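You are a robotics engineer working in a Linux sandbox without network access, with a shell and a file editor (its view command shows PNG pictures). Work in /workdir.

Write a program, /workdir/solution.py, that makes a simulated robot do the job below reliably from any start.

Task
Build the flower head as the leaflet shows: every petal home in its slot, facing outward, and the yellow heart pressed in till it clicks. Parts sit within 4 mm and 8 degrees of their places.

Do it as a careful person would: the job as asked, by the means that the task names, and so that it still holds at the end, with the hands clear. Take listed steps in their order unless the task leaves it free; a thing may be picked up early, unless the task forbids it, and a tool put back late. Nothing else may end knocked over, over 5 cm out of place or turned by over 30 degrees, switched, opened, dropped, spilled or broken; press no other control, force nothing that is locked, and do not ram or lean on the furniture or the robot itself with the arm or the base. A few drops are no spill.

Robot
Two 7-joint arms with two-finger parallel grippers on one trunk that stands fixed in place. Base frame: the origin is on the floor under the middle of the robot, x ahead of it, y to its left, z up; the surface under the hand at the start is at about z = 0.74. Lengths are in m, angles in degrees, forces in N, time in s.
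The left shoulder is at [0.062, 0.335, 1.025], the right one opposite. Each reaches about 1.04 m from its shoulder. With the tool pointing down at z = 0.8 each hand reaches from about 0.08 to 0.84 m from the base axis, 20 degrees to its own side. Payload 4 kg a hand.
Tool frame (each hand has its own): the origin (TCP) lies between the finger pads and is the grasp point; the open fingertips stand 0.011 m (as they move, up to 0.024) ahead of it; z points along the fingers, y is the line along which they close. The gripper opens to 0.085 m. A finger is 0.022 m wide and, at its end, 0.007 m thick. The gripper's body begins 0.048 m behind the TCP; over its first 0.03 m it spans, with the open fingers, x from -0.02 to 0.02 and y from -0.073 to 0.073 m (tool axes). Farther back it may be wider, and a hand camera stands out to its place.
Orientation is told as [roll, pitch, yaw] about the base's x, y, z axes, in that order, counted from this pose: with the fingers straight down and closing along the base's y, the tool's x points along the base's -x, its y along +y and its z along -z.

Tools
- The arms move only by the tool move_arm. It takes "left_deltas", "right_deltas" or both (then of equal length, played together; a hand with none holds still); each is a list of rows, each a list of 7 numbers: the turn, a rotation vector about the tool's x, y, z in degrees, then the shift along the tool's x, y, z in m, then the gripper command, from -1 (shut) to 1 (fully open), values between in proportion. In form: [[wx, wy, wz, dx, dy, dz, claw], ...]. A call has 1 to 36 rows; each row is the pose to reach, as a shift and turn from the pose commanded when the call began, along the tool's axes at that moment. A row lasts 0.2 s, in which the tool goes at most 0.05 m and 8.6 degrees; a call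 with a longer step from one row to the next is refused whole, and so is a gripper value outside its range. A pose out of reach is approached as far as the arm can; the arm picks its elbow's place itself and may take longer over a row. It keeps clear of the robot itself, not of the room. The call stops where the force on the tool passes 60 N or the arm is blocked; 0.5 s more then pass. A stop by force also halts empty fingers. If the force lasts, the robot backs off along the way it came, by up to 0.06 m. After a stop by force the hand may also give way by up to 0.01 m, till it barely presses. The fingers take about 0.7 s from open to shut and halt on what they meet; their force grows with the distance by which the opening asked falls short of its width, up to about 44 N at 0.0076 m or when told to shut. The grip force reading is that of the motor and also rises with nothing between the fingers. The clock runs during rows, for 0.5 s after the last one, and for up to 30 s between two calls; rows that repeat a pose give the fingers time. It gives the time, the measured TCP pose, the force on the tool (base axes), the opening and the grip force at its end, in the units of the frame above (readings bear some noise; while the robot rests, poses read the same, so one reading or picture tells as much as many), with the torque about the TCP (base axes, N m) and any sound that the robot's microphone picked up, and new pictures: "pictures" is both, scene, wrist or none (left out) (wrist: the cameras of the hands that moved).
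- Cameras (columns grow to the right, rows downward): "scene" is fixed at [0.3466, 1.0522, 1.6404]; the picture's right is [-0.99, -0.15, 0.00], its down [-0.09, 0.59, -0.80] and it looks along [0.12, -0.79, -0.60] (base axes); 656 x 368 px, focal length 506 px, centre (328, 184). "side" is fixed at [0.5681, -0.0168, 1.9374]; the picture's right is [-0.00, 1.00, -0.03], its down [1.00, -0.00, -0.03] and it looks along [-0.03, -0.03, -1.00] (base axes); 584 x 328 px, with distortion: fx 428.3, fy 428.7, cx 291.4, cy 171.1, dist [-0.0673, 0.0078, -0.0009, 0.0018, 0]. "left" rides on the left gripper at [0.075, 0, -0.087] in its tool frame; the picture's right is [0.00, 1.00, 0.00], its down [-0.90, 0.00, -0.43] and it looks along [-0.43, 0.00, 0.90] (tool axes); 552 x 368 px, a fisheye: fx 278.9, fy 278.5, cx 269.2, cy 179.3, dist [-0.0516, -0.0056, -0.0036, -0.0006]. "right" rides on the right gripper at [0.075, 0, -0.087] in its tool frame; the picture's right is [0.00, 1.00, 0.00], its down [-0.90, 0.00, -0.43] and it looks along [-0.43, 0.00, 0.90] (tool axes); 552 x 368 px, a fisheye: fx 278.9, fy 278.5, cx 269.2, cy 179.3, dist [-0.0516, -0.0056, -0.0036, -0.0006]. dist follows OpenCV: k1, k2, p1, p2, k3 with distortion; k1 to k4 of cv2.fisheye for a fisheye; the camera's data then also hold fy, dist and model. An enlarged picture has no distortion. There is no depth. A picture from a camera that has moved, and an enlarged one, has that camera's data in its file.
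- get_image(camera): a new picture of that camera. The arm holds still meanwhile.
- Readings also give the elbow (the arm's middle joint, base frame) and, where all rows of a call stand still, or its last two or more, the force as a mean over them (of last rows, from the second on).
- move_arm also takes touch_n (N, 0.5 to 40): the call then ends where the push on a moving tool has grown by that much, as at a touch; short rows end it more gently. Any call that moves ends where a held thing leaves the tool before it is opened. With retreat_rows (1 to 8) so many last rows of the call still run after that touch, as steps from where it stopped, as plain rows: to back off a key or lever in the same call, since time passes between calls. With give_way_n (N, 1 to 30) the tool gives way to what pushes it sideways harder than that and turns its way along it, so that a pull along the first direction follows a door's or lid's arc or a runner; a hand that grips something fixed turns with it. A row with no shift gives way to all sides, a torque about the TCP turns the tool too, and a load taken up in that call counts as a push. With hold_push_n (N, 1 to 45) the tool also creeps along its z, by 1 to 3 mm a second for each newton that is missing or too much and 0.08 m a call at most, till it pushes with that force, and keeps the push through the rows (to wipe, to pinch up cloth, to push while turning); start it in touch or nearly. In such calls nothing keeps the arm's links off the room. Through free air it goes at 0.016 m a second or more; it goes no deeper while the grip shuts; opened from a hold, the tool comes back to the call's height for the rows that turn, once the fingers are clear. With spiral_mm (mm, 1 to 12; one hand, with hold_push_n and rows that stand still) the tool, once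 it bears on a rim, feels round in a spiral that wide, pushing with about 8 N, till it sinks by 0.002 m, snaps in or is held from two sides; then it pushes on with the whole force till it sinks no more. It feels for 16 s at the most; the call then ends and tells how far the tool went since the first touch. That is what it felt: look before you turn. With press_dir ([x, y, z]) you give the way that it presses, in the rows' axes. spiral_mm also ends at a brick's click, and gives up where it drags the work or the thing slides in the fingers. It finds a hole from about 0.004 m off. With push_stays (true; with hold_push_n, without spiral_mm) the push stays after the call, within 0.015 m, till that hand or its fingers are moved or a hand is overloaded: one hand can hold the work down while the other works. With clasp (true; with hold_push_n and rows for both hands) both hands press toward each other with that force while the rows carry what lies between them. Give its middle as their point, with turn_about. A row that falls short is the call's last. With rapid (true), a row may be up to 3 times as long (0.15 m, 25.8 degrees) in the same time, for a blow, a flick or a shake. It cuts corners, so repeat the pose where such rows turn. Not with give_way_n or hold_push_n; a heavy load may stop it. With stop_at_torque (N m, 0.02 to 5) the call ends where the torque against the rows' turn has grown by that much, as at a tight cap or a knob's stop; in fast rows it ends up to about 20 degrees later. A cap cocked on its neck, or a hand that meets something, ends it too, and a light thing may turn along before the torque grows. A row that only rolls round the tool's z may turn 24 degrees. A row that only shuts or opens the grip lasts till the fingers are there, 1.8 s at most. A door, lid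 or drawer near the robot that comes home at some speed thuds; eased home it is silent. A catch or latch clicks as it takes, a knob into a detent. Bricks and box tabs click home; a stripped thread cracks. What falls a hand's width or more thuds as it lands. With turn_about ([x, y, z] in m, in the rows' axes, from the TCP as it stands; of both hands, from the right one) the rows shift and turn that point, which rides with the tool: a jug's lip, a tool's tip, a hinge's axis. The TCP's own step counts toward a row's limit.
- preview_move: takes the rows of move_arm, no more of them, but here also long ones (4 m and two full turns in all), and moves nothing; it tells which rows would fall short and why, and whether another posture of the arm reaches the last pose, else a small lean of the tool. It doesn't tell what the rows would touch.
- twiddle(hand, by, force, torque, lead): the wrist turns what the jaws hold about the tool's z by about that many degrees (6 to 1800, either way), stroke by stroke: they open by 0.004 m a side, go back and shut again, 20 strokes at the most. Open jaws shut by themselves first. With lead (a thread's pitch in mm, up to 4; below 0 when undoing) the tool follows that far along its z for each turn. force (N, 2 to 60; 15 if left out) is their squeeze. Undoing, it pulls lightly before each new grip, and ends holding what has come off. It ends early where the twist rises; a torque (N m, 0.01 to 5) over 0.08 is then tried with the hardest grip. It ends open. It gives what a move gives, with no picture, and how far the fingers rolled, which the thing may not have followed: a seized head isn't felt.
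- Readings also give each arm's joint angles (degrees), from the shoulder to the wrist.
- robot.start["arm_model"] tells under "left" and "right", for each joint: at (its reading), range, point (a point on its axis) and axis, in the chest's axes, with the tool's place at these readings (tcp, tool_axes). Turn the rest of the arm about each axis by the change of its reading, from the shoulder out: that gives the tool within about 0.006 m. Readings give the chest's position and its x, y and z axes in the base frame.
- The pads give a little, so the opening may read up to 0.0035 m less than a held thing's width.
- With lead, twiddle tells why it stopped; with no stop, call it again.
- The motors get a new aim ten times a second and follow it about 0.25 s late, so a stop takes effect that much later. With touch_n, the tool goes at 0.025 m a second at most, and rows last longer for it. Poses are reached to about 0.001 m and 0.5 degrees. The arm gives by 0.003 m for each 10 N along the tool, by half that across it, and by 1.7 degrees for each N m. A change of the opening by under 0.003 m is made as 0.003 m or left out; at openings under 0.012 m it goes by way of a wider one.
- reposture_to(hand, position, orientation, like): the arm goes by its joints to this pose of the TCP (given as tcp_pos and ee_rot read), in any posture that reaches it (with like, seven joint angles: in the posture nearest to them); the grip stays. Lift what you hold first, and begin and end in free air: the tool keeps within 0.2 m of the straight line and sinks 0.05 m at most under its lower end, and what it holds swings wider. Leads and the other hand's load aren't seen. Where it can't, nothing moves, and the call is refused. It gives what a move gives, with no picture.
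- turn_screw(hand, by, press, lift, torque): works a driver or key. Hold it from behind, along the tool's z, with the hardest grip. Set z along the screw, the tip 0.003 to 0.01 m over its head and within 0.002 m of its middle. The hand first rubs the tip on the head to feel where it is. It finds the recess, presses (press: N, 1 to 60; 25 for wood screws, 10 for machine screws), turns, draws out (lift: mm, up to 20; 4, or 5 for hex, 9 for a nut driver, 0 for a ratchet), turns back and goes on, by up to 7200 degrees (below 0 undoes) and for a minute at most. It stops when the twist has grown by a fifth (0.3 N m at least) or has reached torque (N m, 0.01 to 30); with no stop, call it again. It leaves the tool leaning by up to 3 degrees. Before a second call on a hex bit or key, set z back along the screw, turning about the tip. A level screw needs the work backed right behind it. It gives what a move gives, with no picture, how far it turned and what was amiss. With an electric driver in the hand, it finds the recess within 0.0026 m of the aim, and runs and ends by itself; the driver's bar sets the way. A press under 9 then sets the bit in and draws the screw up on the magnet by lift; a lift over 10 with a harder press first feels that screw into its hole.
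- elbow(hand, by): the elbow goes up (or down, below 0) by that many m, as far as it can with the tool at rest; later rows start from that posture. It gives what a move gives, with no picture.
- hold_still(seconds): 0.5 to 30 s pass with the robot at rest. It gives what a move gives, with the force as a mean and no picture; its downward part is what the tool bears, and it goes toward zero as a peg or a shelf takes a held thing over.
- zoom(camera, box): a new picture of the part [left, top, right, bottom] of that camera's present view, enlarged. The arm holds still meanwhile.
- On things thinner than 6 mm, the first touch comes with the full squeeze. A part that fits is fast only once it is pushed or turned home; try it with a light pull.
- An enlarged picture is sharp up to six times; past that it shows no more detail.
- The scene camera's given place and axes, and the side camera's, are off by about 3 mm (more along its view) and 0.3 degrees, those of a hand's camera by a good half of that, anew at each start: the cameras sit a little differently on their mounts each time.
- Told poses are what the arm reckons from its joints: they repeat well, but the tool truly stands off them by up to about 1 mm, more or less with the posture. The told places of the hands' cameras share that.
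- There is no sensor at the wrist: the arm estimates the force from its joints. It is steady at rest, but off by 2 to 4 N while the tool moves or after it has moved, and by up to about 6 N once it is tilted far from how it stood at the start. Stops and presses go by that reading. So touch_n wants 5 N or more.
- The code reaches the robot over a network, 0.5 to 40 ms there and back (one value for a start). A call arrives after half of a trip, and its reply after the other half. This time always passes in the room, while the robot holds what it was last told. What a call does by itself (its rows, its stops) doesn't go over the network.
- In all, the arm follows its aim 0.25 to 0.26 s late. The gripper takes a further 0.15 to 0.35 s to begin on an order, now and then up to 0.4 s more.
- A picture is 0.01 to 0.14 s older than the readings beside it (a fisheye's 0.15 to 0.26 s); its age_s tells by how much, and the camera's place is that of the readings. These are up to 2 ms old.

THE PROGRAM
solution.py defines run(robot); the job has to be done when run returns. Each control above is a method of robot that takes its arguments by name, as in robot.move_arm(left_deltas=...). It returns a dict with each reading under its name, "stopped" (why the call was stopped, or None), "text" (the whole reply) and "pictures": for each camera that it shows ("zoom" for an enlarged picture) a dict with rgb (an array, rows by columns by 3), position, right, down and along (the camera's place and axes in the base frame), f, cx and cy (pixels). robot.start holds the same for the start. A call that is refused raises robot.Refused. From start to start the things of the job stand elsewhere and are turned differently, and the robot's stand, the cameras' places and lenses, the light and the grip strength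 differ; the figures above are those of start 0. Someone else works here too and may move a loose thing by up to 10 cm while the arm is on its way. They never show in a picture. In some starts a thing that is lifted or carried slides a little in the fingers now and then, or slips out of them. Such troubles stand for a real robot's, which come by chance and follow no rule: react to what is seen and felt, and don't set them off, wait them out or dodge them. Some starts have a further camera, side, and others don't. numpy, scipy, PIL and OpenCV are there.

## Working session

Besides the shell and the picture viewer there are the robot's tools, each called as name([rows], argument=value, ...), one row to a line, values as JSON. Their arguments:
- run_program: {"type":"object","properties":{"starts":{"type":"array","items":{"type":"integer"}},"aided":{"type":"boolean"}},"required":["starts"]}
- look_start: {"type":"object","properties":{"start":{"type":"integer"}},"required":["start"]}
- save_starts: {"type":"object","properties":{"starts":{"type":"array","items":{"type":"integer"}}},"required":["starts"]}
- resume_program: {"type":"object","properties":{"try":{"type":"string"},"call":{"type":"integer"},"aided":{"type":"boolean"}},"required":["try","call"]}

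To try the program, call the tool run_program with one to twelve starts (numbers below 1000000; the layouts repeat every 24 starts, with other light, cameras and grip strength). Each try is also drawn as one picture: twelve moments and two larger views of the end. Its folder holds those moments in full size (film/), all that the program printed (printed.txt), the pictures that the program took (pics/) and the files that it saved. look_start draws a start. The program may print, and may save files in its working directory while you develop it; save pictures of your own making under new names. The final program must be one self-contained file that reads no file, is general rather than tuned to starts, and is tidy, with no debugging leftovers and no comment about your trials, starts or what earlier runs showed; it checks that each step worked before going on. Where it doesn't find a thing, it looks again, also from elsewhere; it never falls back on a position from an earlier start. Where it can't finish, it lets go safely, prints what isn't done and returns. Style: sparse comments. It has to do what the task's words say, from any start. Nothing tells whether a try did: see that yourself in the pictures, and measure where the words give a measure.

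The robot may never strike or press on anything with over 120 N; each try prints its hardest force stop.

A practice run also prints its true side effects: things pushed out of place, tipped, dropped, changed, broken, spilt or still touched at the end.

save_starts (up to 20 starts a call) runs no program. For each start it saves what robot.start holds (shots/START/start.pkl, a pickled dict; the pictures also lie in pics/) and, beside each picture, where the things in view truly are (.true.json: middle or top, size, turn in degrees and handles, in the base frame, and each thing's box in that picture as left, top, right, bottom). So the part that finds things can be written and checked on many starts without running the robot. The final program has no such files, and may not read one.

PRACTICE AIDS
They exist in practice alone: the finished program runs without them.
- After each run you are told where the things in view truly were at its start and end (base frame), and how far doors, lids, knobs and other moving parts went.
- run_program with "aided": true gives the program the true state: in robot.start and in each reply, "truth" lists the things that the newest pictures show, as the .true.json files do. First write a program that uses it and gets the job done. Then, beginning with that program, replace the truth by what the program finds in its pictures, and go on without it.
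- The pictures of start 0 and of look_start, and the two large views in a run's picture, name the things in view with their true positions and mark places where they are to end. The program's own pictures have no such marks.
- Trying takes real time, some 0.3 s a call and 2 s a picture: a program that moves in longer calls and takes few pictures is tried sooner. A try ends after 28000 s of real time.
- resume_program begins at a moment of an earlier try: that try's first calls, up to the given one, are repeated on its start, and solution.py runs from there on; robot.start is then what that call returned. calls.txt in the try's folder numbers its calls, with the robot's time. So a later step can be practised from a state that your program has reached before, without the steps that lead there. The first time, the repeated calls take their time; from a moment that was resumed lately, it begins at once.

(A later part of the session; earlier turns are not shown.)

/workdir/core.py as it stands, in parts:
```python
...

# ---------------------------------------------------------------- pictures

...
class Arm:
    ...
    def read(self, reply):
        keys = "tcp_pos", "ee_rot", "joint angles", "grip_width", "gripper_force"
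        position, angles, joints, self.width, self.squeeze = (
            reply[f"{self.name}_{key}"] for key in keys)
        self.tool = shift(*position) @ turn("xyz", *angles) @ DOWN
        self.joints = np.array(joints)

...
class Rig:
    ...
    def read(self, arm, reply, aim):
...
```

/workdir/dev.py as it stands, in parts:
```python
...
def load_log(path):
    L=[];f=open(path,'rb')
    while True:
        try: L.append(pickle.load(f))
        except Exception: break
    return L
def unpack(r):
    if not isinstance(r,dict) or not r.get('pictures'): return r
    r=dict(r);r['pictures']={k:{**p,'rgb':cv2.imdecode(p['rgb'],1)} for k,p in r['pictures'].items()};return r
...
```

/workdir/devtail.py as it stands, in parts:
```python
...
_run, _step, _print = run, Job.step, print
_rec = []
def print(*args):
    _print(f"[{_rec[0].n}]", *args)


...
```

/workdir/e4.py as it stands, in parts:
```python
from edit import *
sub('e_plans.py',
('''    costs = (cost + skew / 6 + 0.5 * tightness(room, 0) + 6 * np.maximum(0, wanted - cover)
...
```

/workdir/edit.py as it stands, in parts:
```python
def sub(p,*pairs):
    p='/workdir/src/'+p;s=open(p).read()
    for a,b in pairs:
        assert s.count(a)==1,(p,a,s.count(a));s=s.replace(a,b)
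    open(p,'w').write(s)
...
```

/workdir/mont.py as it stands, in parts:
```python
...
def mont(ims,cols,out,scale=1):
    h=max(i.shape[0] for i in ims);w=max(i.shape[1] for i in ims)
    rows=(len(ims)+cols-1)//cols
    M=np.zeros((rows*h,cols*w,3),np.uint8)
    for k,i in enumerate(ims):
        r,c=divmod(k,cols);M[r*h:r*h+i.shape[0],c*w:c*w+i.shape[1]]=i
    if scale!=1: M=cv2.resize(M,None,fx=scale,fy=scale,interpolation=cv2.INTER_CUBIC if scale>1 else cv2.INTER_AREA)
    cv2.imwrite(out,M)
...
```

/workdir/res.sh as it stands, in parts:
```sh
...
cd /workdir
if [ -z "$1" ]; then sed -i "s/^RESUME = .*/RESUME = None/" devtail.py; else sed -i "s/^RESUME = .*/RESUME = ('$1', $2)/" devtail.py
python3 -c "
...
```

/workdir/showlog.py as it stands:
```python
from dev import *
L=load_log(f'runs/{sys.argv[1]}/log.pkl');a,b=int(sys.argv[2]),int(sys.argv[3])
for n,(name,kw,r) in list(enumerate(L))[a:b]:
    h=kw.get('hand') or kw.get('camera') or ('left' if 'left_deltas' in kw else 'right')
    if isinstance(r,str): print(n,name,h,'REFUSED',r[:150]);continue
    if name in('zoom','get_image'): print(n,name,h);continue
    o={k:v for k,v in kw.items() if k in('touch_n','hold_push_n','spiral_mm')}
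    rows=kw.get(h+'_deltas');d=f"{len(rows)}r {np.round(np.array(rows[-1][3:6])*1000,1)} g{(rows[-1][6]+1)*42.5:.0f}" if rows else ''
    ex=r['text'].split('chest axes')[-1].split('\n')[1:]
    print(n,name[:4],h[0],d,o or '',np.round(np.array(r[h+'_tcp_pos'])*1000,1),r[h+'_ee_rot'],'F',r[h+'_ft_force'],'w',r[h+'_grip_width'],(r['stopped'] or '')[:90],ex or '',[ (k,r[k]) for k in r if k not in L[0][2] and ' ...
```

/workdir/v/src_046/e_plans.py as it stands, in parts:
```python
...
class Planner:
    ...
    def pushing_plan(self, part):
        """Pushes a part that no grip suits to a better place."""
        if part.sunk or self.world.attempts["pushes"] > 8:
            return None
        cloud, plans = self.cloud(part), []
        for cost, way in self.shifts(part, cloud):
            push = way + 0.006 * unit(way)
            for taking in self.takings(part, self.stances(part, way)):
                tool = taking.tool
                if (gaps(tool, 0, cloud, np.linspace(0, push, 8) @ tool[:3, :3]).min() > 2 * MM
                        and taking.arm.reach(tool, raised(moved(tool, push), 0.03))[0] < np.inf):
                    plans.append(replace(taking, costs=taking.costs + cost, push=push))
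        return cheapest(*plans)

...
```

View /workdir/v/a.png

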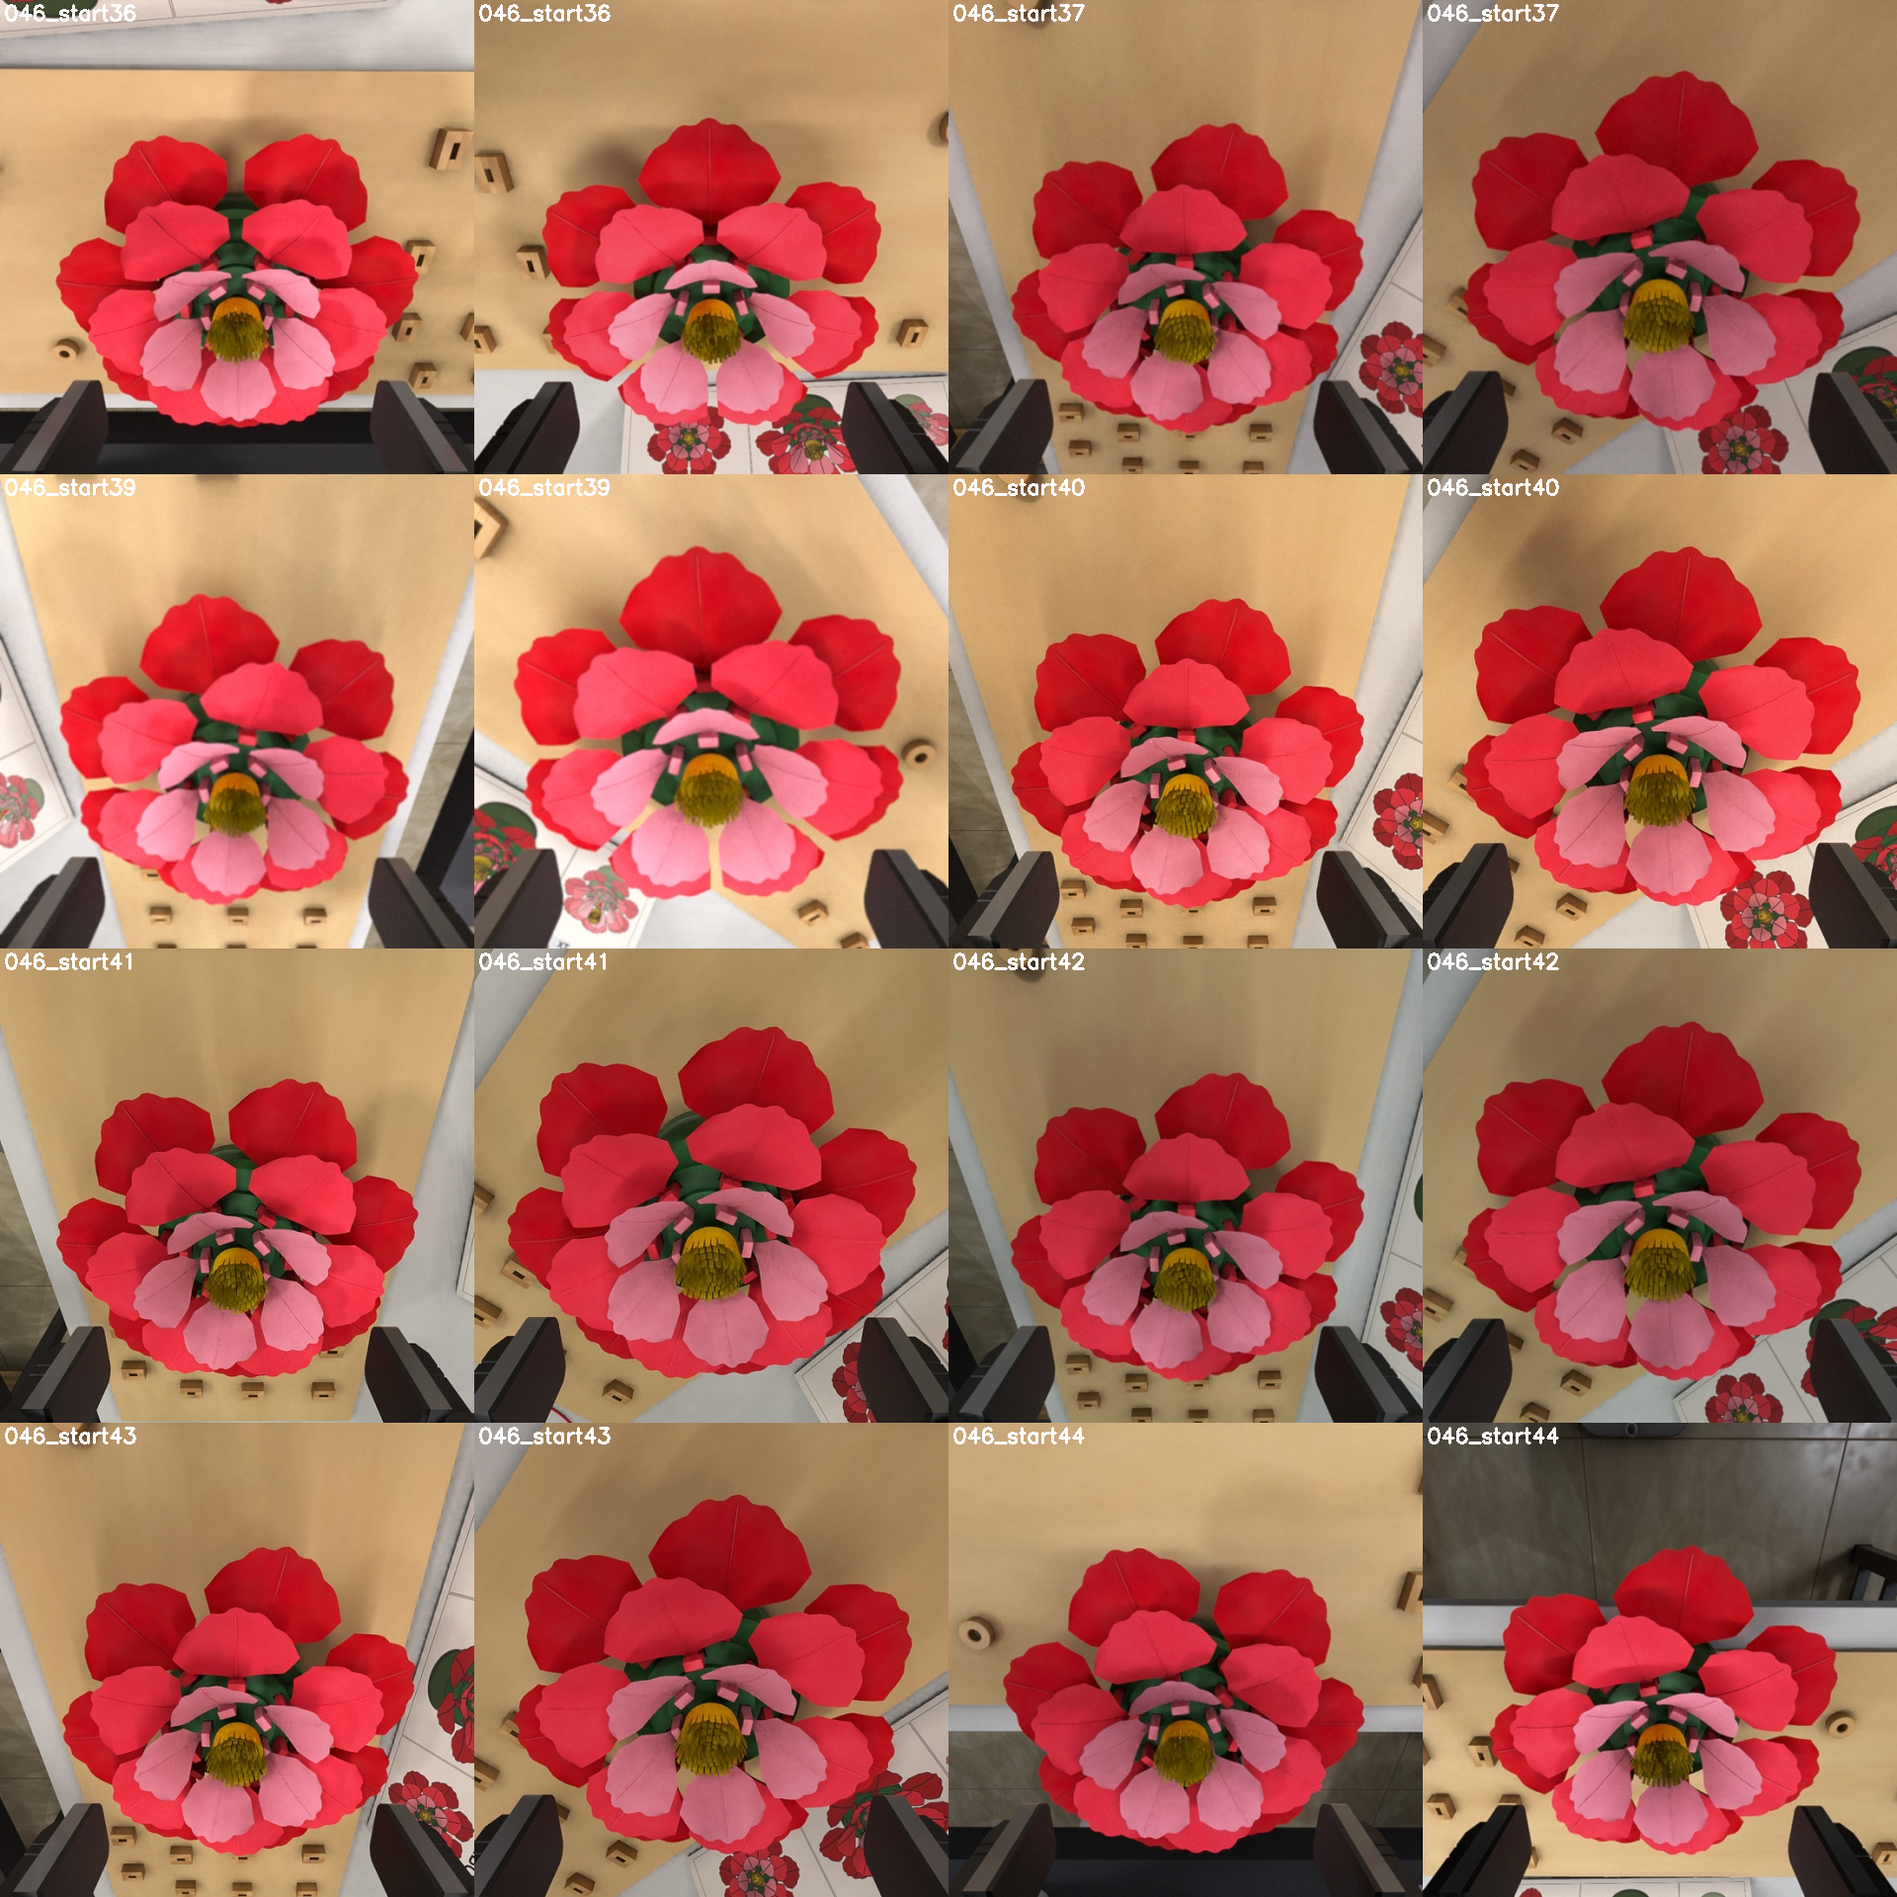

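```bash
cd /workdir && python3 - <<'E'
from t43 import *
L=load_log('runs/046_start41/log.pkl');ims=[]
for n0 in (152,201,907,959,1011,1064):
    n=next(k for k in range(n0,n0+20) if L[k][0]=='zoom')
    im=list(unpack(L[n][2])['pictures'].values())[0]['rgb'][...,::-1].copy();im=cv2.resize(im,(420,420));cv2.putText(im,str(n),(4,20),0,.7,(255,255,255),2);ims.append(im)
mont(ims,3,'v/a.png',1)
E
grep -E "found|tip" runs/046_start41/printed.txt | cut -c1-420; python3 showlog.py 046_start41 908 920 | cut -c1-170;  python3 showlog.py 046_start41 961 972 | cut -c1-170
```

```text
[61] found {0: 7, 1: 6, 2: 5, 3: 1} [(3, [509.0, 249.0, 763.0], [-88.0, 0.0, 80.0]), (1, [786.0, -232.0, 752.0], [11.0, 0.0, 48.0]), (2, [447.0, -390.0, 755.0], [-180.0, 2.0, 65.0]), (2, [415.0, -144.0, 756.0], [43.0, 0.0, 61.0]), (2, [370.0, -67.0, 749.0], [-12.0, -0.0, -107.0]), (2, [410.0, -263.0, 755.0], [-138.0, 0.0, 67.0])]
[152] PICK left small petal False tip 0 0 0 [0. 0. 0.] 52.3 True
[201] found {0: 7, 1: 6, 3: 1, 2: 5} [(3, [509.0, 249.0, 763.0], [-88.0, 0.0, 79.0]), (1, [523.0, 154.0, 760.0], [180.0, -0.0, 47.0]), (1, [786.0, -233.0, 752.0], [10.0, 0.0, 48.0]), (2, [380.0, -70.0, 751.0], [-3.0, 0.0, -116.0]), (2, [448.0, -390.0, 757.0], [-179.0, -0.0, 65.0]), (2, [396.0, 50.0, 756.0], [59.0, 1.0, 62.0]), (2, [560.0, 183.0, 758.0], [60.0, 0.0, 62.0]), (2, [411.0, -263.0, 756.0], [-138.0, 0.0, 67
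[201] PICK right small petal False tip 0 0 0 [0. 0. 0.] 53.2 True
[253] found {0: 7, 1: 6, 3: 1, 2: 5} [(3, [509.0, 249.0, 764.0], [-88.0, 0.0, 80.0]), (1, [523.0, 155.0, 761.0], [180.0, 0.0, 47.0]), (1, [785.0, -233.0, 752.0], [11.0, 0.0, 48.0]), (2, [560.0, 183.0, 758.0], [60.0, 0.0, 62.0]), (2, [447.0, -390.0, 756.0], [-179.0, 1.0, 65.0]), (2, [397.0, 50.0, 757.0], [60.0, 1.0, 62.0]), (2, [371.0, -78.0, 744.0], [82.0, -0.0, -91.0]), (2, [411.0, -263.0, 756.0], [-138.0, 1.0, 67.0
[600] found {3: 1, 1: 2, 2: 5} [(3, [509.0, 249.0, 763.0], [-89.0, 0.0, 79.0]), (1, [693.0, -308.0, 761.0], [-83.0, -3.0, 48.0]), (1, [786.0, -233.0, 751.0], [11.0, 0.0, 48.0]), (2, [447.0, -390.0, 756.0], [-179.0, 2.0, 65.0]), (2, [371.0, -77.0, 744.0], [82.0, -1.0, -91.0]), (2, [397.0, 49.0, 757.0], [60.0, 0.0, 62.0]), (2, [561.0, 183.0, 758.0], [60.0, 0.0, 62.0]), (2, [411.0, -263.0, 755.0], [-138.0, 0.0, 67.0])]
[907] PICK right small petal False tip 0 0 0 [0. 0. 0.] 27.5 True
[959] found {3: 1, 2: 1} [(3, [509.0, 249.0, 763.0], [-89.0, 0.0, 79.0]), (2, [411.0, -255.0, 756.0], [-147.0, 0.0, 67.0])]
[959] PICK right small petal False tip 0 0 0 [0. 0. 0.] 26.8 True
[1011] found {3: 1, 2: 1} [(3, [509.0, 249.0, 764.0], [-88.0, 0.0, 80.0]), (2, [411.0, -252.0, 756.0], [-155.0, 1.0, 68.0])]
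[1011] PICK left small petal False tip 0 0 0 [0. 0. 0.] 28.2 True
[1064] found {3: 1, 2: 1} [(3, [509.0, 249.0, 763.0], [-88.0, -0.0, 79.0]), (2, [412.0, -251.0, 756.0], [-155.0, -0.0, 67.0])]
908 repo r   [ 388.  -343.5  930.3] [0.1, 0.0, 90.0] F [0.7, 0.8, -2.2] w 0.0853   
909 move r 3r [-0.  0. 45.] g85  [ 388.  -343.3  885.2] [0.2, 0.0, 90.0] F [0.2, 0.6, -1.7] w 0.0853   
910 move r 4r [-0.   0.  53.8] g85  [ 387.7 -343.9  831.7] [0.2, 0.0, 90.0] F [0.5, 1.8, -2.3] w 0.0853   
911 zoom right
912 move r 1r [-0.  0.  0.] g0  [ 387.4 -343.7  830.9] [0.2, 0.0, 90.0] F [0.3, 1.4, -2.1] w 0.0   
913 move r 2r [ 0.4  1.5 14.1] g0  [ 385.6 -343.6  816.7] [-0.5, 0.1, 90.0] F [0.4, 1.3, -0.7] w 0.0   
914 move r 9r [ 0.  0. 40.] g0 {'touch_n': 7} [ 386.4 -343.7  777.2] [-0.6, 0.1, 90.0] F [-0.7, 1.0, -2.4] w 0.0   
915 move r 7r [-26.   0.  -0.] g0 {'touch_n': 7} [ 386.8 -317.7  777. ] [-0.6, 0.1, 90.0] F [-0.6, 1.0, -1.8] w 0.0   
916 move r 7r [   4.    -0.4 -108.2] g0  [ 385.7 -322.1  886. ] [-0.7, 0.1, 90.0] F [0.1, 2.0, -1.7] w 0.0   
917 move r 2r [  0.   -0.4 -45. ] g0  [ 385.8 -321.8  930.7] [-0.8, 0.1, 90.0] F [-0.4, 1.5, -1.7] w 0.0   
918 repo r   [ 249.3 -559.9 1079.9] [-0.1, -0.1, 139.8] F [-0.1, 1.2, -2.5] w 0.0   
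919 move r 2r [0. 0. 0.] g0  [ 249.5 -559.8 1079.9] [0.0, -0.1, 139.8] F [-0.1, 1.2, -2.5] w 0.0   
961 move r 3r [ 0.  0. 45.] g85  [ 384.8 -328.8  884.7] [0.1, -0.1, 90.1] F [0.2, 1.2, -1.7] w 0.0853   
962 move r 4r [ 0.   0.  53.8] g85  [ 385.1 -329.4  831.2] [0.1, -0.1, 90.0] F [-0.4, 1.9, -2.5] w 0.0853   
963 zoom right
964 move r 1r [0. 0. 0.] g0  [ 385.1 -329.5  831.3] [0.1, -0.1, 90.0] F [-0.4, 1.9, -2.7] w 0.0   
965 move r 2r [ 0.6  1.2 14.6] g0  [ 383.8 -329.8  816.3] [-0.3, 0.5, 90.1] F [-0.3, 1.5, -0.9] w 0.0   
966 move r 9r [ 0. -0. 40.] g0 {'touch_n': 7} [ 384.5 -330.4  776.6] [-0.3, 0.5, 90.1] F [0.5, 1.4, -1.3] w 0.0   
967 move r 7r [-26.    0.   -0.1] g0 {'touch_n': 7} [ 384.7 -304.5  776.6] [-0.4, 0.5, 90.1] F [0.2, 0.6, -1.8] w 0.0   
968 move r 7r [   4.2   -0.2 -108.2] g0  [ 383.8 -307.4  885.1] [-0.5, 0.5, 90.1] F [0.0, 2.3, -1.7] w 0.0   
969 move r 2r [  0.2  -0.2 -45. ] g0  [ 384.5 -307.8  929.8] [-0.5, 0.5, 90.0] F [0.5, 1.6, -2.2] w 0.0   
970 repo r   [ 250.2 -560.1 1080.2] [0.2, 0.1, 140.0] F [-0.2, 2.2, -1.6] w 0.0   
971 move r 2r [0. 0. 0.] g0  [ 250.2 -560.2 1080.2] [0.2, 0.2, 139.9] F [-0.3, 2.2, -1.7] w 0.0   
```

View /workdir/v/a.png

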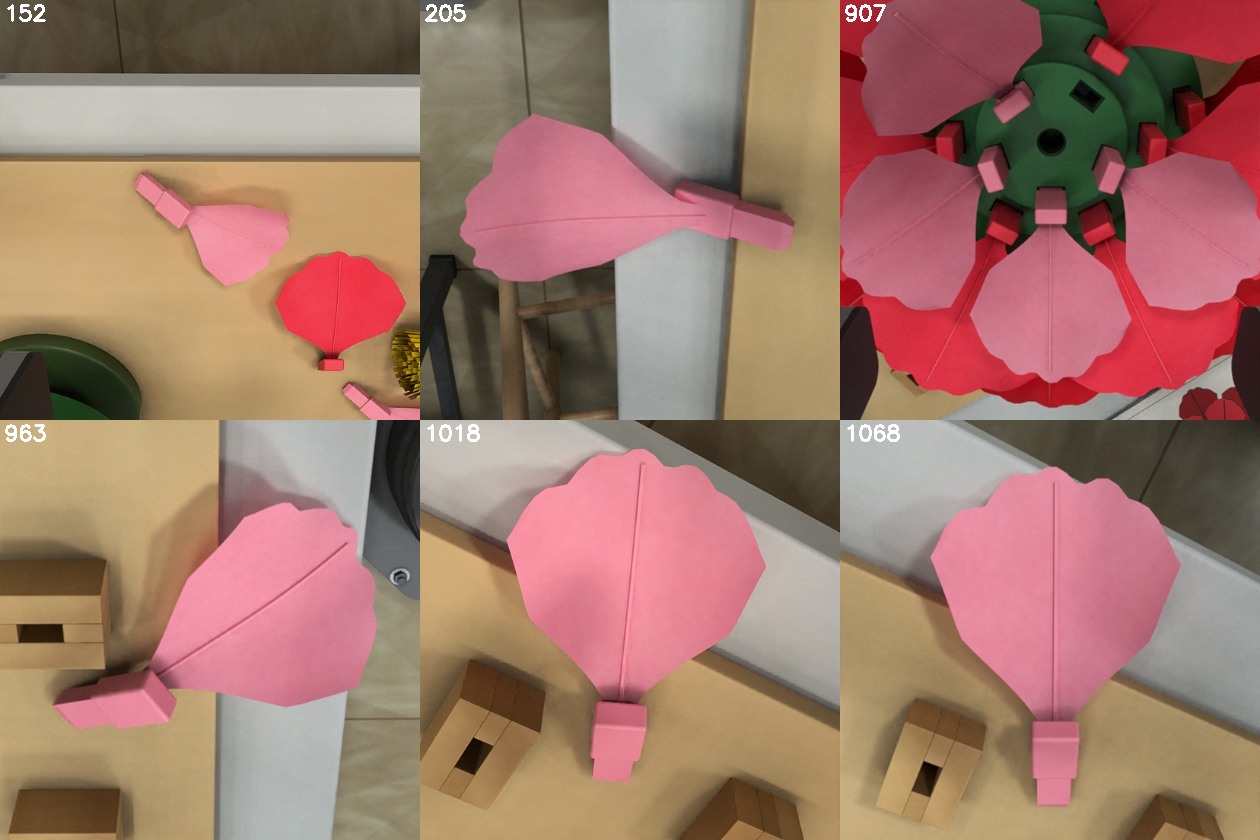

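```bash
cd /workdir && python3 - <<'E'
from edit import *
sub('e_plans.py',('self.world.attempts["pushes"] > 8','self.world.attempts["pushes"] > 14'))
s=open('devtail.py').read()
s=s.replace('''    _print(f"[{_rec[0].n}]", *args)
''','''    with open("trace.txt", "a") as f:
        _print(f"[{_rec[0].n}]", *args, file=f)
    if str(args[0]).startswith(("Setback", "Not fin", "The flower", "All parts")):
        _print(f"[{_rec[0].n}]", *args)
''')
open('devtail.py','w').write(s)
E
cat > odd.sh <<'E'
#!/bin/sh
for r in "$@"; do echo "== $r"; grep -E "Setback|NOT IN|hover False|tip|blade|tang|FAILED|again|ABOVE|home\? False|Traceback|Not fin|All parts" runs/$r/trace.txt | cut -c1-150; done
E
chmod +x odd.sh; ./res.sh; df -h /workdir | tail -1; du -sh runs
```

```text
/dev/vda        252G   12G   70G  15% /
11G	runs
```

run_program(starts=[45,46,47,60,61,62,63,64])

```text
start 45: the program ran to its end; ended at 1502 s after 733 calls; force stops 0; side effects: none; picture: runs/047_start45/film.png
truly, at the start (base frame, m): flower hub middle [0.474, 0.142, 0.792], turned 148.0 degrees; large flower petal middle [0.415, 0.498, 0.75], turned -90.0 degrees; large flower petal middle [0.554, 0.46, 0.774], turned -90.0 degrees; large flower petal middle [0.667, 0.459, 0.774], turned -90.0 degrees; large flower petal middle [0.441, 0.366, 0.774], turned -90.0 degrees; large flower petal middle [0.554, 0.366, 0.774], turned -90.0 degrees; large flower petal middle [0.667, 0.365, 0.774], turned -90.0 degrees; large flower petal middle [0.666, 0.271, 0.774], turned -90.0 degrees; medium flower petal middle [0.577, -0.132, 0.783], turned -90.0 degrees; medium flower petal middle [0.576, -0.221, 0.783], turned -90.0 degrees; medium flower petal middle [0.576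, -0.31, 0.783], turned -90.0 degrees; medium flower petal middle [0.831, -0.208, 0.742], turned -22.0 degrees; medium flower petal middle [0.676, -0.221, 0.783], turned -90.0 degrees; medium flower petal middle [0.676, -0.31, 0.783], turned -90.0 degrees; small flower petal middle [0.456, -0.194, 0.759], turned -2.0 degrees; small flower petal middle [0.573, -0.04, 0.751], turned 2.0 degrees
truly, at the end (base frame, m): flower hub middle [0.474, 0.139, 0.792], turned 149.0 degrees; large flower petal middle [0.393, 0.085, 0.833], turned -147.0 degrees; large flower petal middle [0.44, 0.23, 0.833], turned 111.0 degrees; large flower petal middle [0.544, 0.072, 0.833], turned -44.0 degrees; large flower petal middle [0.523, 0.222, 0.833], turned 59.0 degrees; large flower petal middle [0.57, 0.152, 0.833], turned 8.0 degrees; large flower petal middle [0.465, 0.042, 0.833], turned -95.0 degrees; large flower petal middle [0.381, 0.169, 0.833], turned 162.0 degrees; medium flower petal middle [0.472, 0.065, 0.849], turned -91.0 degrees; medium flower petal middle [0.537, 0.101, 0.849], turned -31.0 degrees; medium flower petal middle [0.409, 0.103, 0.849], turned -151.0 degrees; medium flower petal middle [0.475, 0.212, 0.849], turned 89.0 degrees; medium flower petal middle [0.411, 0.176, 0.849], turned 149.0 degrees; medium flower petal middle [0.538, 0.175, 0.849], turned 29.0 degrees; small flower petal middle [0.478, 0.093, 0.861], turned -85.0 degrees; small flower petal middle [0.519, 0.129, 0.861], turned -13.0 degrees
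[729] The flower head is built.
cpu 146 calls 733 refused 2

start 46: the program ran to its end; ended at 1250 s after 644 calls; force stops 0; side effects: none; picture: runs/047_start46/film.png
truly, at the start (base frame, m): flower hub middle [0.43, -0.152, 0.792], turned -21.0 degrees; large flower petal middle [0.44, 0.26, 0.774], turned -90.0 degrees; large flower petal middle [0.553, 0.26, 0.774], turned -90.0 degrees; large flower petal middle [0.666, 0.26, 0.774], turned -90.0 degrees; large flower petal middle [0.44, 0.166, 0.774], turned -90.0 degrees; large flower petal middle [0.553, 0.166, 0.774], turned -90.0 degrees; large flower petal middle [0.666, 0.166, 0.774], turned -90.0 degrees; large flower petal middle [0.666, 0.072, 0.774], turned -90.0 degrees; medium flower petal middle [0.578, -0.331, 0.783], turned -90.0 degrees; medium flower petal middle [0.578, -0.42, 0.783], turned -90.0 degrees; medium flower petal middle [0.578, -0.509, 0.783], turned -90.0 degrees; medium flower petal middle [0.678, -0.331, 0.783], turned -90.0 degrees; medium flower petal middle [0.678, -0.42, 0.783], turned -90.0 degrees; medium flower petal middle [0.678, -0.509, 0.783], turned -90.0 degrees; small flower petal middle [0.371, -0.32, 0.747], turned -124.0 degrees; small flower petal middle [0.483, -0.303, 0.759], turned 178.0 degrees
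truly, at the end (base frame, m): flower hub middle [0.429, -0.154, 0.792], turned -21.0 degrees; large flower petal middle [0.421, -0.057, 0.833], turned 95.0 degrees; large flower petal middle [0.337, -0.183, 0.833], turned -162.0 degrees; large flower petal middle [0.395, -0.244, 0.833], turned -111.0 degrees; large flower petal middle [0.5, -0.087, 0.833], turned 43.0 degrees; large flower petal middle [0.349, -0.1, 0.833], turned 146.0 degrees; large flower petal middle [0.526, -0.168, 0.833], turned -8.0 degrees; large flower petal middle [0.479, -0.237, 0.833], turned -59.0 degrees; medium flower petal middle [0.498, -0.18, 0.849], turned -21.0 degrees; medium flower petal middle [0.441, -0.226, 0.849], turned -81.0 degrees; medium flower petal middle [0.418, -0.081, 0.849], turned 99.0 degrees; medium flower petal middle [0.487, -0.107, 0.849], turned 39.0 degrees; medium flower petal middle [0.361, -0.128, 0.849], turned 159.0 degrees; medium flower petal middle [0.373, -0.2, 0.849], turned -141.0 degrees; small flower petal middle [0.383, -0.152, 0.861], turned 177.0 degrees; small flower petal middle [0.466, -0.183, 0.861], turned -39.0 degrees
[640] The flower head is built.
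cpu 70 calls 644 refused 2

start 47: the program ran to its end; ended at 1512 s after 724 calls; force stops 0; side effects: none; picture: runs/047_start47/film.png
truly, at the start (base frame, m): flower hub middle [0.571, 0.072, 0.792], turned -90.0 degrees; large flower petal middle [0.413, 0.564, 0.744], turned 34.0 degrees; large flower petal middle [0.552, 0.453, 0.774], turned -90.0 degrees; large flower petal middle [0.665, 0.453, 0.774], turned -90.0 degrees; large flower petal middle [0.438, 0.359, 0.774], turned -90.0 degrees; large flower petal middle [0.551, 0.359, 0.774], turned -90.0 degrees; large flower petal middle [0.664, 0.359, 0.774], turned -90.0 degrees; large flower petal middle [0.791, 0.393, 0.744], turned 118.0 degrees; medium flower petal middle [0.576, -0.139, 0.783], turned -90.0 degrees; medium flower petal middle [0.576, -0.228, 0.783], turned -90.0 degrees; medium flower petal middle [0.576, -0.317, 0.783], turned -90.0 degrees; medium flower petal middle [0.676, -0.139, 0.783], turned -90.0 degrees; medium flower petal middle [0.676, -0.228, 0.783], turned -90.0 degrees; medium flower petal middle [0.676, -0.317, 0.783], turned -90.0 degrees; small flower petal middle [0.419, -0.177, 0.757], turned -88.0 degrees; small flower petal middle [0.427, 0.098, 0.751], turned 54.0 degrees
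truly, at the end (base frame, m): flower hub middle [0.569, 0.071, 0.792], turned -90.0 degrees; large flower petal middle [0.509, -0.005, 0.833], turned -128.0 degrees; large flower petal middle [0.592, -0.024, 0.833], turned -77.0 degrees; large flower petal middle [0.657, 0.029, 0.833], turned -25.0 degrees; large flower petal middle [0.509, 0.147, 0.833], turned 129.0 degrees; large flower petal middle [0.591, 0.166, 0.833], turned 77.0 degrees; large flower petal middle [0.472, 0.07, 0.833], turned -180.0 degrees; large flower petal middle [0.657, 0.113, 0.833], turned 26.0 degrees; medium flower petal middle [0.57, -0.003, 0.849], turned -90.0 degrees; medium flower petal middle [0.506, 0.034, 0.849], turned -150.0 degrees; medium flower petal middle [0.506, 0.107, 0.849], turned 150.0 degrees; medium flower petal middle [0.633, 0.034, 0.849], turned -30.0 degrees; medium flower petal middle [0.569, 0.144, 0.849], turned 90.0 degrees; medium flower petal middle [0.633, 0.108, 0.849], turned 30.0 degrees; small flower petal middle [0.607, 0.098, 0.861], turned 36.0 degrees; small flower petal middle [0.555, 0.115, 0.861], turned 108.0 degrees
[722] The flower head is built.
cpu 92 calls 724 refused 1

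start 60: the program ran to its end; ended at 1690 s after 830 calls; force stops 0; side effects: none; picture: runs/047_start60/film.png
truly, at the start (base frame, m): flower hub middle [0.477, 0.045, 0.792], turned -90.0 degrees; large flower petal middle [0.345, 0.426, 0.774], turned -90.0 degrees; large flower petal middle [0.458, 0.426, 0.774], turned -90.0 degrees; large flower petal middle [0.571, 0.425, 0.774], turned -90.0 degrees; large flower petal middle [0.345, 0.332, 0.774], turned -90.0 degrees; large flower petal middle [0.458, 0.332, 0.774], turned -90.0 degrees; large flower petal middle [0.571, 0.331, 0.774], turned -90.0 degrees; large flower petal middle [0.57, 0.237, 0.774], turned -90.0 degrees; medium flower petal middle [0.481, -0.166, 0.783], turned -90.0 degrees; medium flower petal middle [0.48, -0.255, 0.783], turned -90.0 degrees; medium flower petal middle [0.48, -0.344, 0.783], turned -90.0 degrees; medium flower petal middle [0.818, -0.207, 0.742], turned -2.0 degrees; medium flower petal middle [0.58, -0.255, 0.783], turned -90.0 degrees; medium flower petal middle [0.58, -0.344, 0.783], turned -90.0 degrees; small flower petal middle [0.312, -0.227, 0.758], turned -55.0 degrees; small flower petal middle [0.288, -0.388, 0.747], turned -118.0 degrees
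truly, at the end (base frame, m): flower hub middle [0.479, 0.045, 0.792], turned -90.0 degrees; large flower petal middle [0.501, 0.14, 0.833], turned 77.0 degrees; large flower petal middle [0.501, -0.05, 0.833], turned -77.0 degrees; large flower petal middle [0.419, -0.031, 0.833], turned -129.0 degrees; large flower petal middle [0.566, 0.087, 0.833], turned 26.0 degrees; large flower petal middle [0.419, 0.121, 0.833], turned 129.0 degrees; large flower petal middle [0.382, 0.045, 0.833], turned 180.0 degrees; large flower petal middle [0.566, 0.003, 0.833], turned -26.0 degrees; medium flower petal middle [0.543, 0.008, 0.849], turned -30.0 degrees; medium flower petal middle [0.479, -0.028, 0.849], turned -90.0 degrees; medium flower petal middle [0.479, 0.119, 0.849], turned 90.0 degrees; medium flower petal middle [0.543, 0.082, 0.849], turned 30.0 degrees; medium flower petal middle [0.415, 0.008, 0.849], turned -150.0 degrees; medium flower petal middle [0.416, 0.082, 0.849], turned 150.0 degrees; small flower petal middle [0.433, 0.045, 0.861], turned 180.0 degrees; small flower petal middle [0.465, 0.089, 0.861], turned 108.0 degrees
[714] Setback: the left hand didn't arrive: stopped in row 7 (left hand): the held thing left the tool; the commanded pose is now the measured one.
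[717] Setback: a part slipped out of the fingers.
[825] The flower head is built.
cpu 121 calls 830 refused 0

start 61: the program ran to its end; ended at 1736 s after 767 calls; force stops 0; side effects: head small on the floor; picture: runs/047_start61/film.png
truly, at the start (base frame, m): flower hub middle [0.573, -0.075, 0.792], turned -91.0 degrees; large flower petal middle [0.443, 0.308, 0.774], turned -91.0 degrees; large flower petal middle [0.556, 0.307, 0.774], turned -91.0 degrees; large flower petal middle [0.669, 0.305, 0.774], turned -91.0 degrees; large flower petal middle [0.442, 0.214, 0.774], turned -91.0 degrees; large flower petal middle [0.555, 0.213, 0.774], turned -91.0 degrees; large flower petal middle [0.846, 0.262, 0.744], turned 10.0 degrees; large flower petal middle [0.667, 0.117, 0.774], turned -91.0 degrees; medium flower petal middle [0.576, -0.285, 0.783], turned -91.0 degrees; medium flower petal middle [0.575, -0.374, 0.783], turned -91.0 degrees; medium flower petal middle [0.574, -0.463, 0.783], turned -91.0 degrees; medium flower petal middle [0.676, -0.286, 0.783], turned -91.0 degrees; medium flower petal middle [0.675, -0.375, 0.783], turned -91.0 degrees; medium flower petal middle [0.674, -0.464, 0.783], turned -91.0 degrees; small flower petal middle [0.621, -0.179, 0.751], turned 31.0 degrees; small flower petal middle [0.488, -0.366, 0.79], turned -91.0 degrees
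truly, at the end (base frame, m): flower hub middle [0.573, -0.075, 0.792], turned -90.0 degrees; large flower petal middle [0.66, -0.033, 0.833], turned 25.0 degrees; large flower petal middle [0.512, 0.001, 0.833], turned 128.0 degrees; large flower petal middle [0.476, -0.075, 0.833], turned 180.0 degrees; large flower petal middle [0.594, -0.17, 0.833], turned -77.0 degrees; large flower petal middle [0.594, 0.02, 0.833], turned 77.0 degrees; large flower petal middle [0.66, -0.117, 0.833], turned -26.0 degrees; large flower petal middle [0.512, -0.151, 0.833], turned -129.0 degrees; medium flower petal middle [0.573, -0.001, 0.849], turned 90.0 degrees; medium flower petal middle [0.573, -0.148, 0.849], turned -90.0 degrees; medium flower petal middle [0.636, -0.112, 0.849], turned -30.0 degrees; medium flower petal middle [0.509, -0.038, 0.849], turned 150.0 degrees; medium flower petal middle [0.509, -0.112, 0.849], turned -150.0 degrees; medium flower petal middle [0.636, -0.038, 0.849], turned 30.0 degrees; small flower petal middle [0.621, -0.179, 0.751], turned 31.0 degrees; small flower petal middle [0.61, -0.102, 0.861], turned -36.0 degrees
[546] Setback: the right hand didn't arrive: it fell short.
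[614] Setback: the small petal isn't where it was laid.
[674] Setback: no small petal to take.
[739] Setback: the small petal isn't where it was.
[767] Setback: no small petal to take.
[767] Setback: no way for the right hand.
[767] Setback: no way for the right hand.
[767] Setback: no way for the right hand.
[767] Setback: no way for the right hand.
[767] Setback: no way for the right hand.
[767] Setback: no way for the right hand.
[767] Not finished: too many setbacks in a row. Seats still empty: {'large petal': 0, 'medium petal': 0, 'small petal': 3, 'heart': 1}.
cpu 342 calls 767 refused 1

start 62: the program ran to its end; ended at 1685 s after 774 calls; force stops 0; side effects: none; picture: runs/047_start62/film.png
truly, at the start (base frame, m): flower hub middle [0.576, 0.123, 0.792], turned 173.0 degrees; large flower petal middle [0.53, 0.456, 0.761], turned -92.0 degrees; large flower petal middle [0.649, 0.428, 0.774], turned -91.0 degrees; large flower petal middle [0.793, 0.486, 0.747], turned 172.0 degrees; large flower petal middle [0.535, 0.335, 0.774], turned -91.0 degrees; large flower petal middle [0.648, 0.334, 0.774], turned -91.0 degrees; large flower petal middle [0.761, 0.332, 0.774], turned -91.0 degrees; large flower petal middle [0.759, 0.238, 0.774], turned -91.0 degrees; medium flower petal middle [0.666, -0.164, 0.783], turned -91.0 degrees; medium flower petal middle [0.665, -0.253, 0.783], turned -91.0 degrees; medium flower petal middle [0.664, -0.342, 0.783], turned -91.0 degrees; medium flower petal middle [0.766, -0.166, 0.783], turned -91.0 degrees; medium flower petal middle [0.765, -0.255, 0.783], turned -91.0 degrees; medium flower petal middle [0.862, -0.395, 0.742], turned -51.0 degrees; small flower petal middle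 [0.514, -0.031, 0.751], turned 111.0 degrees; small flower petal middle [0.625, -0.031, 0.751], turned 129.0 degrees
truly, at the end (base frame, m): flower hub middle [0.571, 0.118, 0.792], turned 174.0 degrees; large flower petal middle [0.581, 0.215, 0.833], turned 84.0 degrees; large flower petal middle [0.474, 0.106, 0.833], turned -173.0 degrees; large flower petal middle [0.501, 0.186, 0.833], turned 136.0 degrees; large flower petal middle [0.652, 0.171, 0.833], turned 33.0 degrees; large flower petal middle [0.604, 0.027, 0.833], turned -70.0 degrees; large flower petal middle [0.52, 0.035, 0.833], turned -122.0 degrees; large flower petal middle [0.662, 0.087, 0.833], turned -19.0 degrees; medium flower petal middle [0.528, 0.058, 0.849], turned -126.0 degrees; medium flower petal middle [0.497, 0.125, 0.849], turned 174.0 degrees; medium flower petal middle [0.6, 0.051, 0.849], turned -66.0 degrees; medium flower petal middle [0.614, 0.177, 0.849], turned 54.0 degrees; medium flower petal middle [0.644, 0.11, 0.849], turned -6.0 degrees; medium flower petal middle [0.54, 0.185, 0.849], turned 114.0 degrees; small flower petal middle [0.594, 0.078, 0.861], turned -60.0 degrees; small flower petal middle [0.575, 0.164, 0.861], turned 84.0 degrees
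[772] The flower head is built.
cpu 147 calls 774 refused 1

start 63: the program ran to its end; ended at 1827 s after 856 calls; force stops 0; side effects: none; picture: runs/047_start63/film.png
truly, at the start (base frame, m): flower hub middle [0.456, 0.128, 0.792], turned -43.0 degrees; large flower petal middle [0.311, 0.538, 0.75], turned -14.0 degrees; large flower petal middle [0.45, 0.474, 0.774], turned -91.0 degrees; large flower petal middle [0.563, 0.473, 0.774], turned -91.0 degrees; large flower petal middle [0.336, 0.382, 0.774], turned -91.0 degrees; large flower petal middle [0.449, 0.38, 0.774], turned -91.0 degrees; large flower petal middle [0.749, 0.417, 0.744], turned 12.0 degrees; large flower petal middle [0.561, 0.285, 0.774], turned -91.0 degrees; medium flower petal middle [0.469, -0.117, 0.783], turned -91.0 degrees; medium flower petal middle [0.468, -0.206, 0.783], turned -91.0 degrees; medium flower petal middle [0.467, -0.295, 0.783], turned -91.0 degrees; medium flower petal middle [0.569, -0.118, 0.783], turned -91.0 degrees; medium flower petal middle [0.568, -0.207, 0.783], turned -91.0 degrees; medium flower petal middle [0.567, -0.296, 0.783], turned -91.0 degrees; small flower petal middle [0.269, 0.0, 0.744], turned -160.0 degrees; small flower petal middle [0.409, -0.049, 0.751], turned -30.0 degrees
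truly, at the end (base frame, m): flower hub middle [0.459, 0.128, 0.792], turned -43.0 degrees; large flower petal middle [0.487, 0.221, 0.833], turned 73.0 degrees; large flower petal middle [0.362, 0.135, 0.833], turned 176.0 degrees; large flower petal middle [0.404, 0.208, 0.833], turned 125.0 degrees; large flower petal middle [0.549, 0.164, 0.833], turned 22.0 degrees; large flower petal middle [0.474, 0.033, 0.833], turned -81.0 degrees; large flower petal middle [0.393, 0.057, 0.833], turned -133.0 degrees; large flower petal middle [0.543, 0.08, 0.833], turned -30.0 degrees; medium flower petal middle [0.513, 0.079, 0.849], turned -43.0 degrees; medium flower petal middle [0.443, 0.057, 0.849], turned -103.0 degrees; medium flower petal middle [0.389, 0.106, 0.849], turned -163.0 degrees; medium flower petal middle [0.405, 0.178, 0.849], turned 137.0 degrees; medium flower petal middle [0.529, 0.15, 0.849], turned 17.0 degrees; medium flower petal middle [0.475, 0.2, 0.849], turned 77.0 degrees; small flower petal middle [0.504, 0.137, 0.861], turned 11.0 degrees; small flower petal middle [0.417, 0.147, 0.861], turned 155.0 degrees
[536] Setback: the right hand didn't arrive: it fell short.
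[540] Setback: the right hand didn't arrive: it fell short.
[852] The flower head is built.
cpu 184 calls 856 refused 1

start 64: the program ran to its end; ended at 1797 s after 875 calls; force stops 0; side effects: none; picture: runs/047_start64/film.png
truly, at the start (base frame, m): flower hub middle [0.516, -0.109, 0.792], turned -89.0 degrees; large flower petal middle [0.378, 0.271, 0.774], turned -89.0 degrees; large flower petal middle [0.491, 0.272, 0.774], turned -89.0 degrees; large flower petal middle [0.604, 0.273, 0.774], turned -89.0 degrees; large flower petal middle [0.379, 0.177, 0.774], turned -89.0 degrees; large flower petal middle [0.492, 0.178, 0.774], turned -89.0 degrees; large flower petal middle [0.605, 0.179, 0.774], turned -89.0 degrees; large flower petal middle [0.606, 0.085, 0.774], turned -89.0 degrees; medium flower petal middle [0.523, -0.319, 0.783], turned -89.0 degrees; medium flower petal middle [0.524, -0.408, 0.783], turned -89.0 degrees; medium flower petal middle [0.525, -0.497, 0.783], turned -89.0 degrees; medium flower petal middle [0.623, -0.318, 0.783], turned -89.0 degrees; medium flower petal middle [0.78, -0.395, 0.742], turned -119.0 degrees; medium flower petal middle [0.625, -0.496, 0.783], turned -89.0 degrees; small flower petal middle [0.378, -0.331, 0.756], turned -134.0 degrees; small flower petal middle [0.38, -0.242, 0.751], turned -150.0 degrees
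truly, at the end (base frame, m): flower hub middle [0.514, -0.106, 0.792], turned -88.0 degrees; large flower petal middle [0.417, -0.11, 0.833], turned -178.0 degrees; large flower petal middle [0.456, -0.184, 0.833], turned -126.0 degrees; large flower petal middle [0.603, -0.145, 0.833], turned -24.0 degrees; large flower petal middle [0.532, -0.011, 0.833], turned 79.0 degrees; large flower petal middle [0.451, -0.032, 0.833], turned 131.0 degrees; large flower petal middle [0.6, -0.061, 0.833], turned 28.0 degrees; large flower petal middle [0.539, -0.2, 0.833], turned -75.0 degrees; medium flower petal middle [0.579, -0.14, 0.849], turned -28.0 degrees; medium flower petal middle [0.452, -0.145, 0.849], turned -148.0 degrees; medium flower petal middle [0.516, -0.18, 0.849], turned -88.0 degrees; medium flower petal middle [0.449, -0.072, 0.849], turned 152.0 degrees; medium flower petal middle [0.576, -0.067, 0.849], turned 32.0 degrees; medium flower petal middle [0.511, -0.033, 0.849], turned 92.0 degrees; small flower petal middle [0.468, -0.108, 0.861], turned -178.0 degrees; small flower petal middle [0.552, -0.132, 0.861], turned -34.0 degrees
[516] Setback: a part slipped out of the fingers.
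[723] Setback: a part slipped out of the fingers.
[872] The flower head is built.
cpu 176 calls 875 refused 1
```

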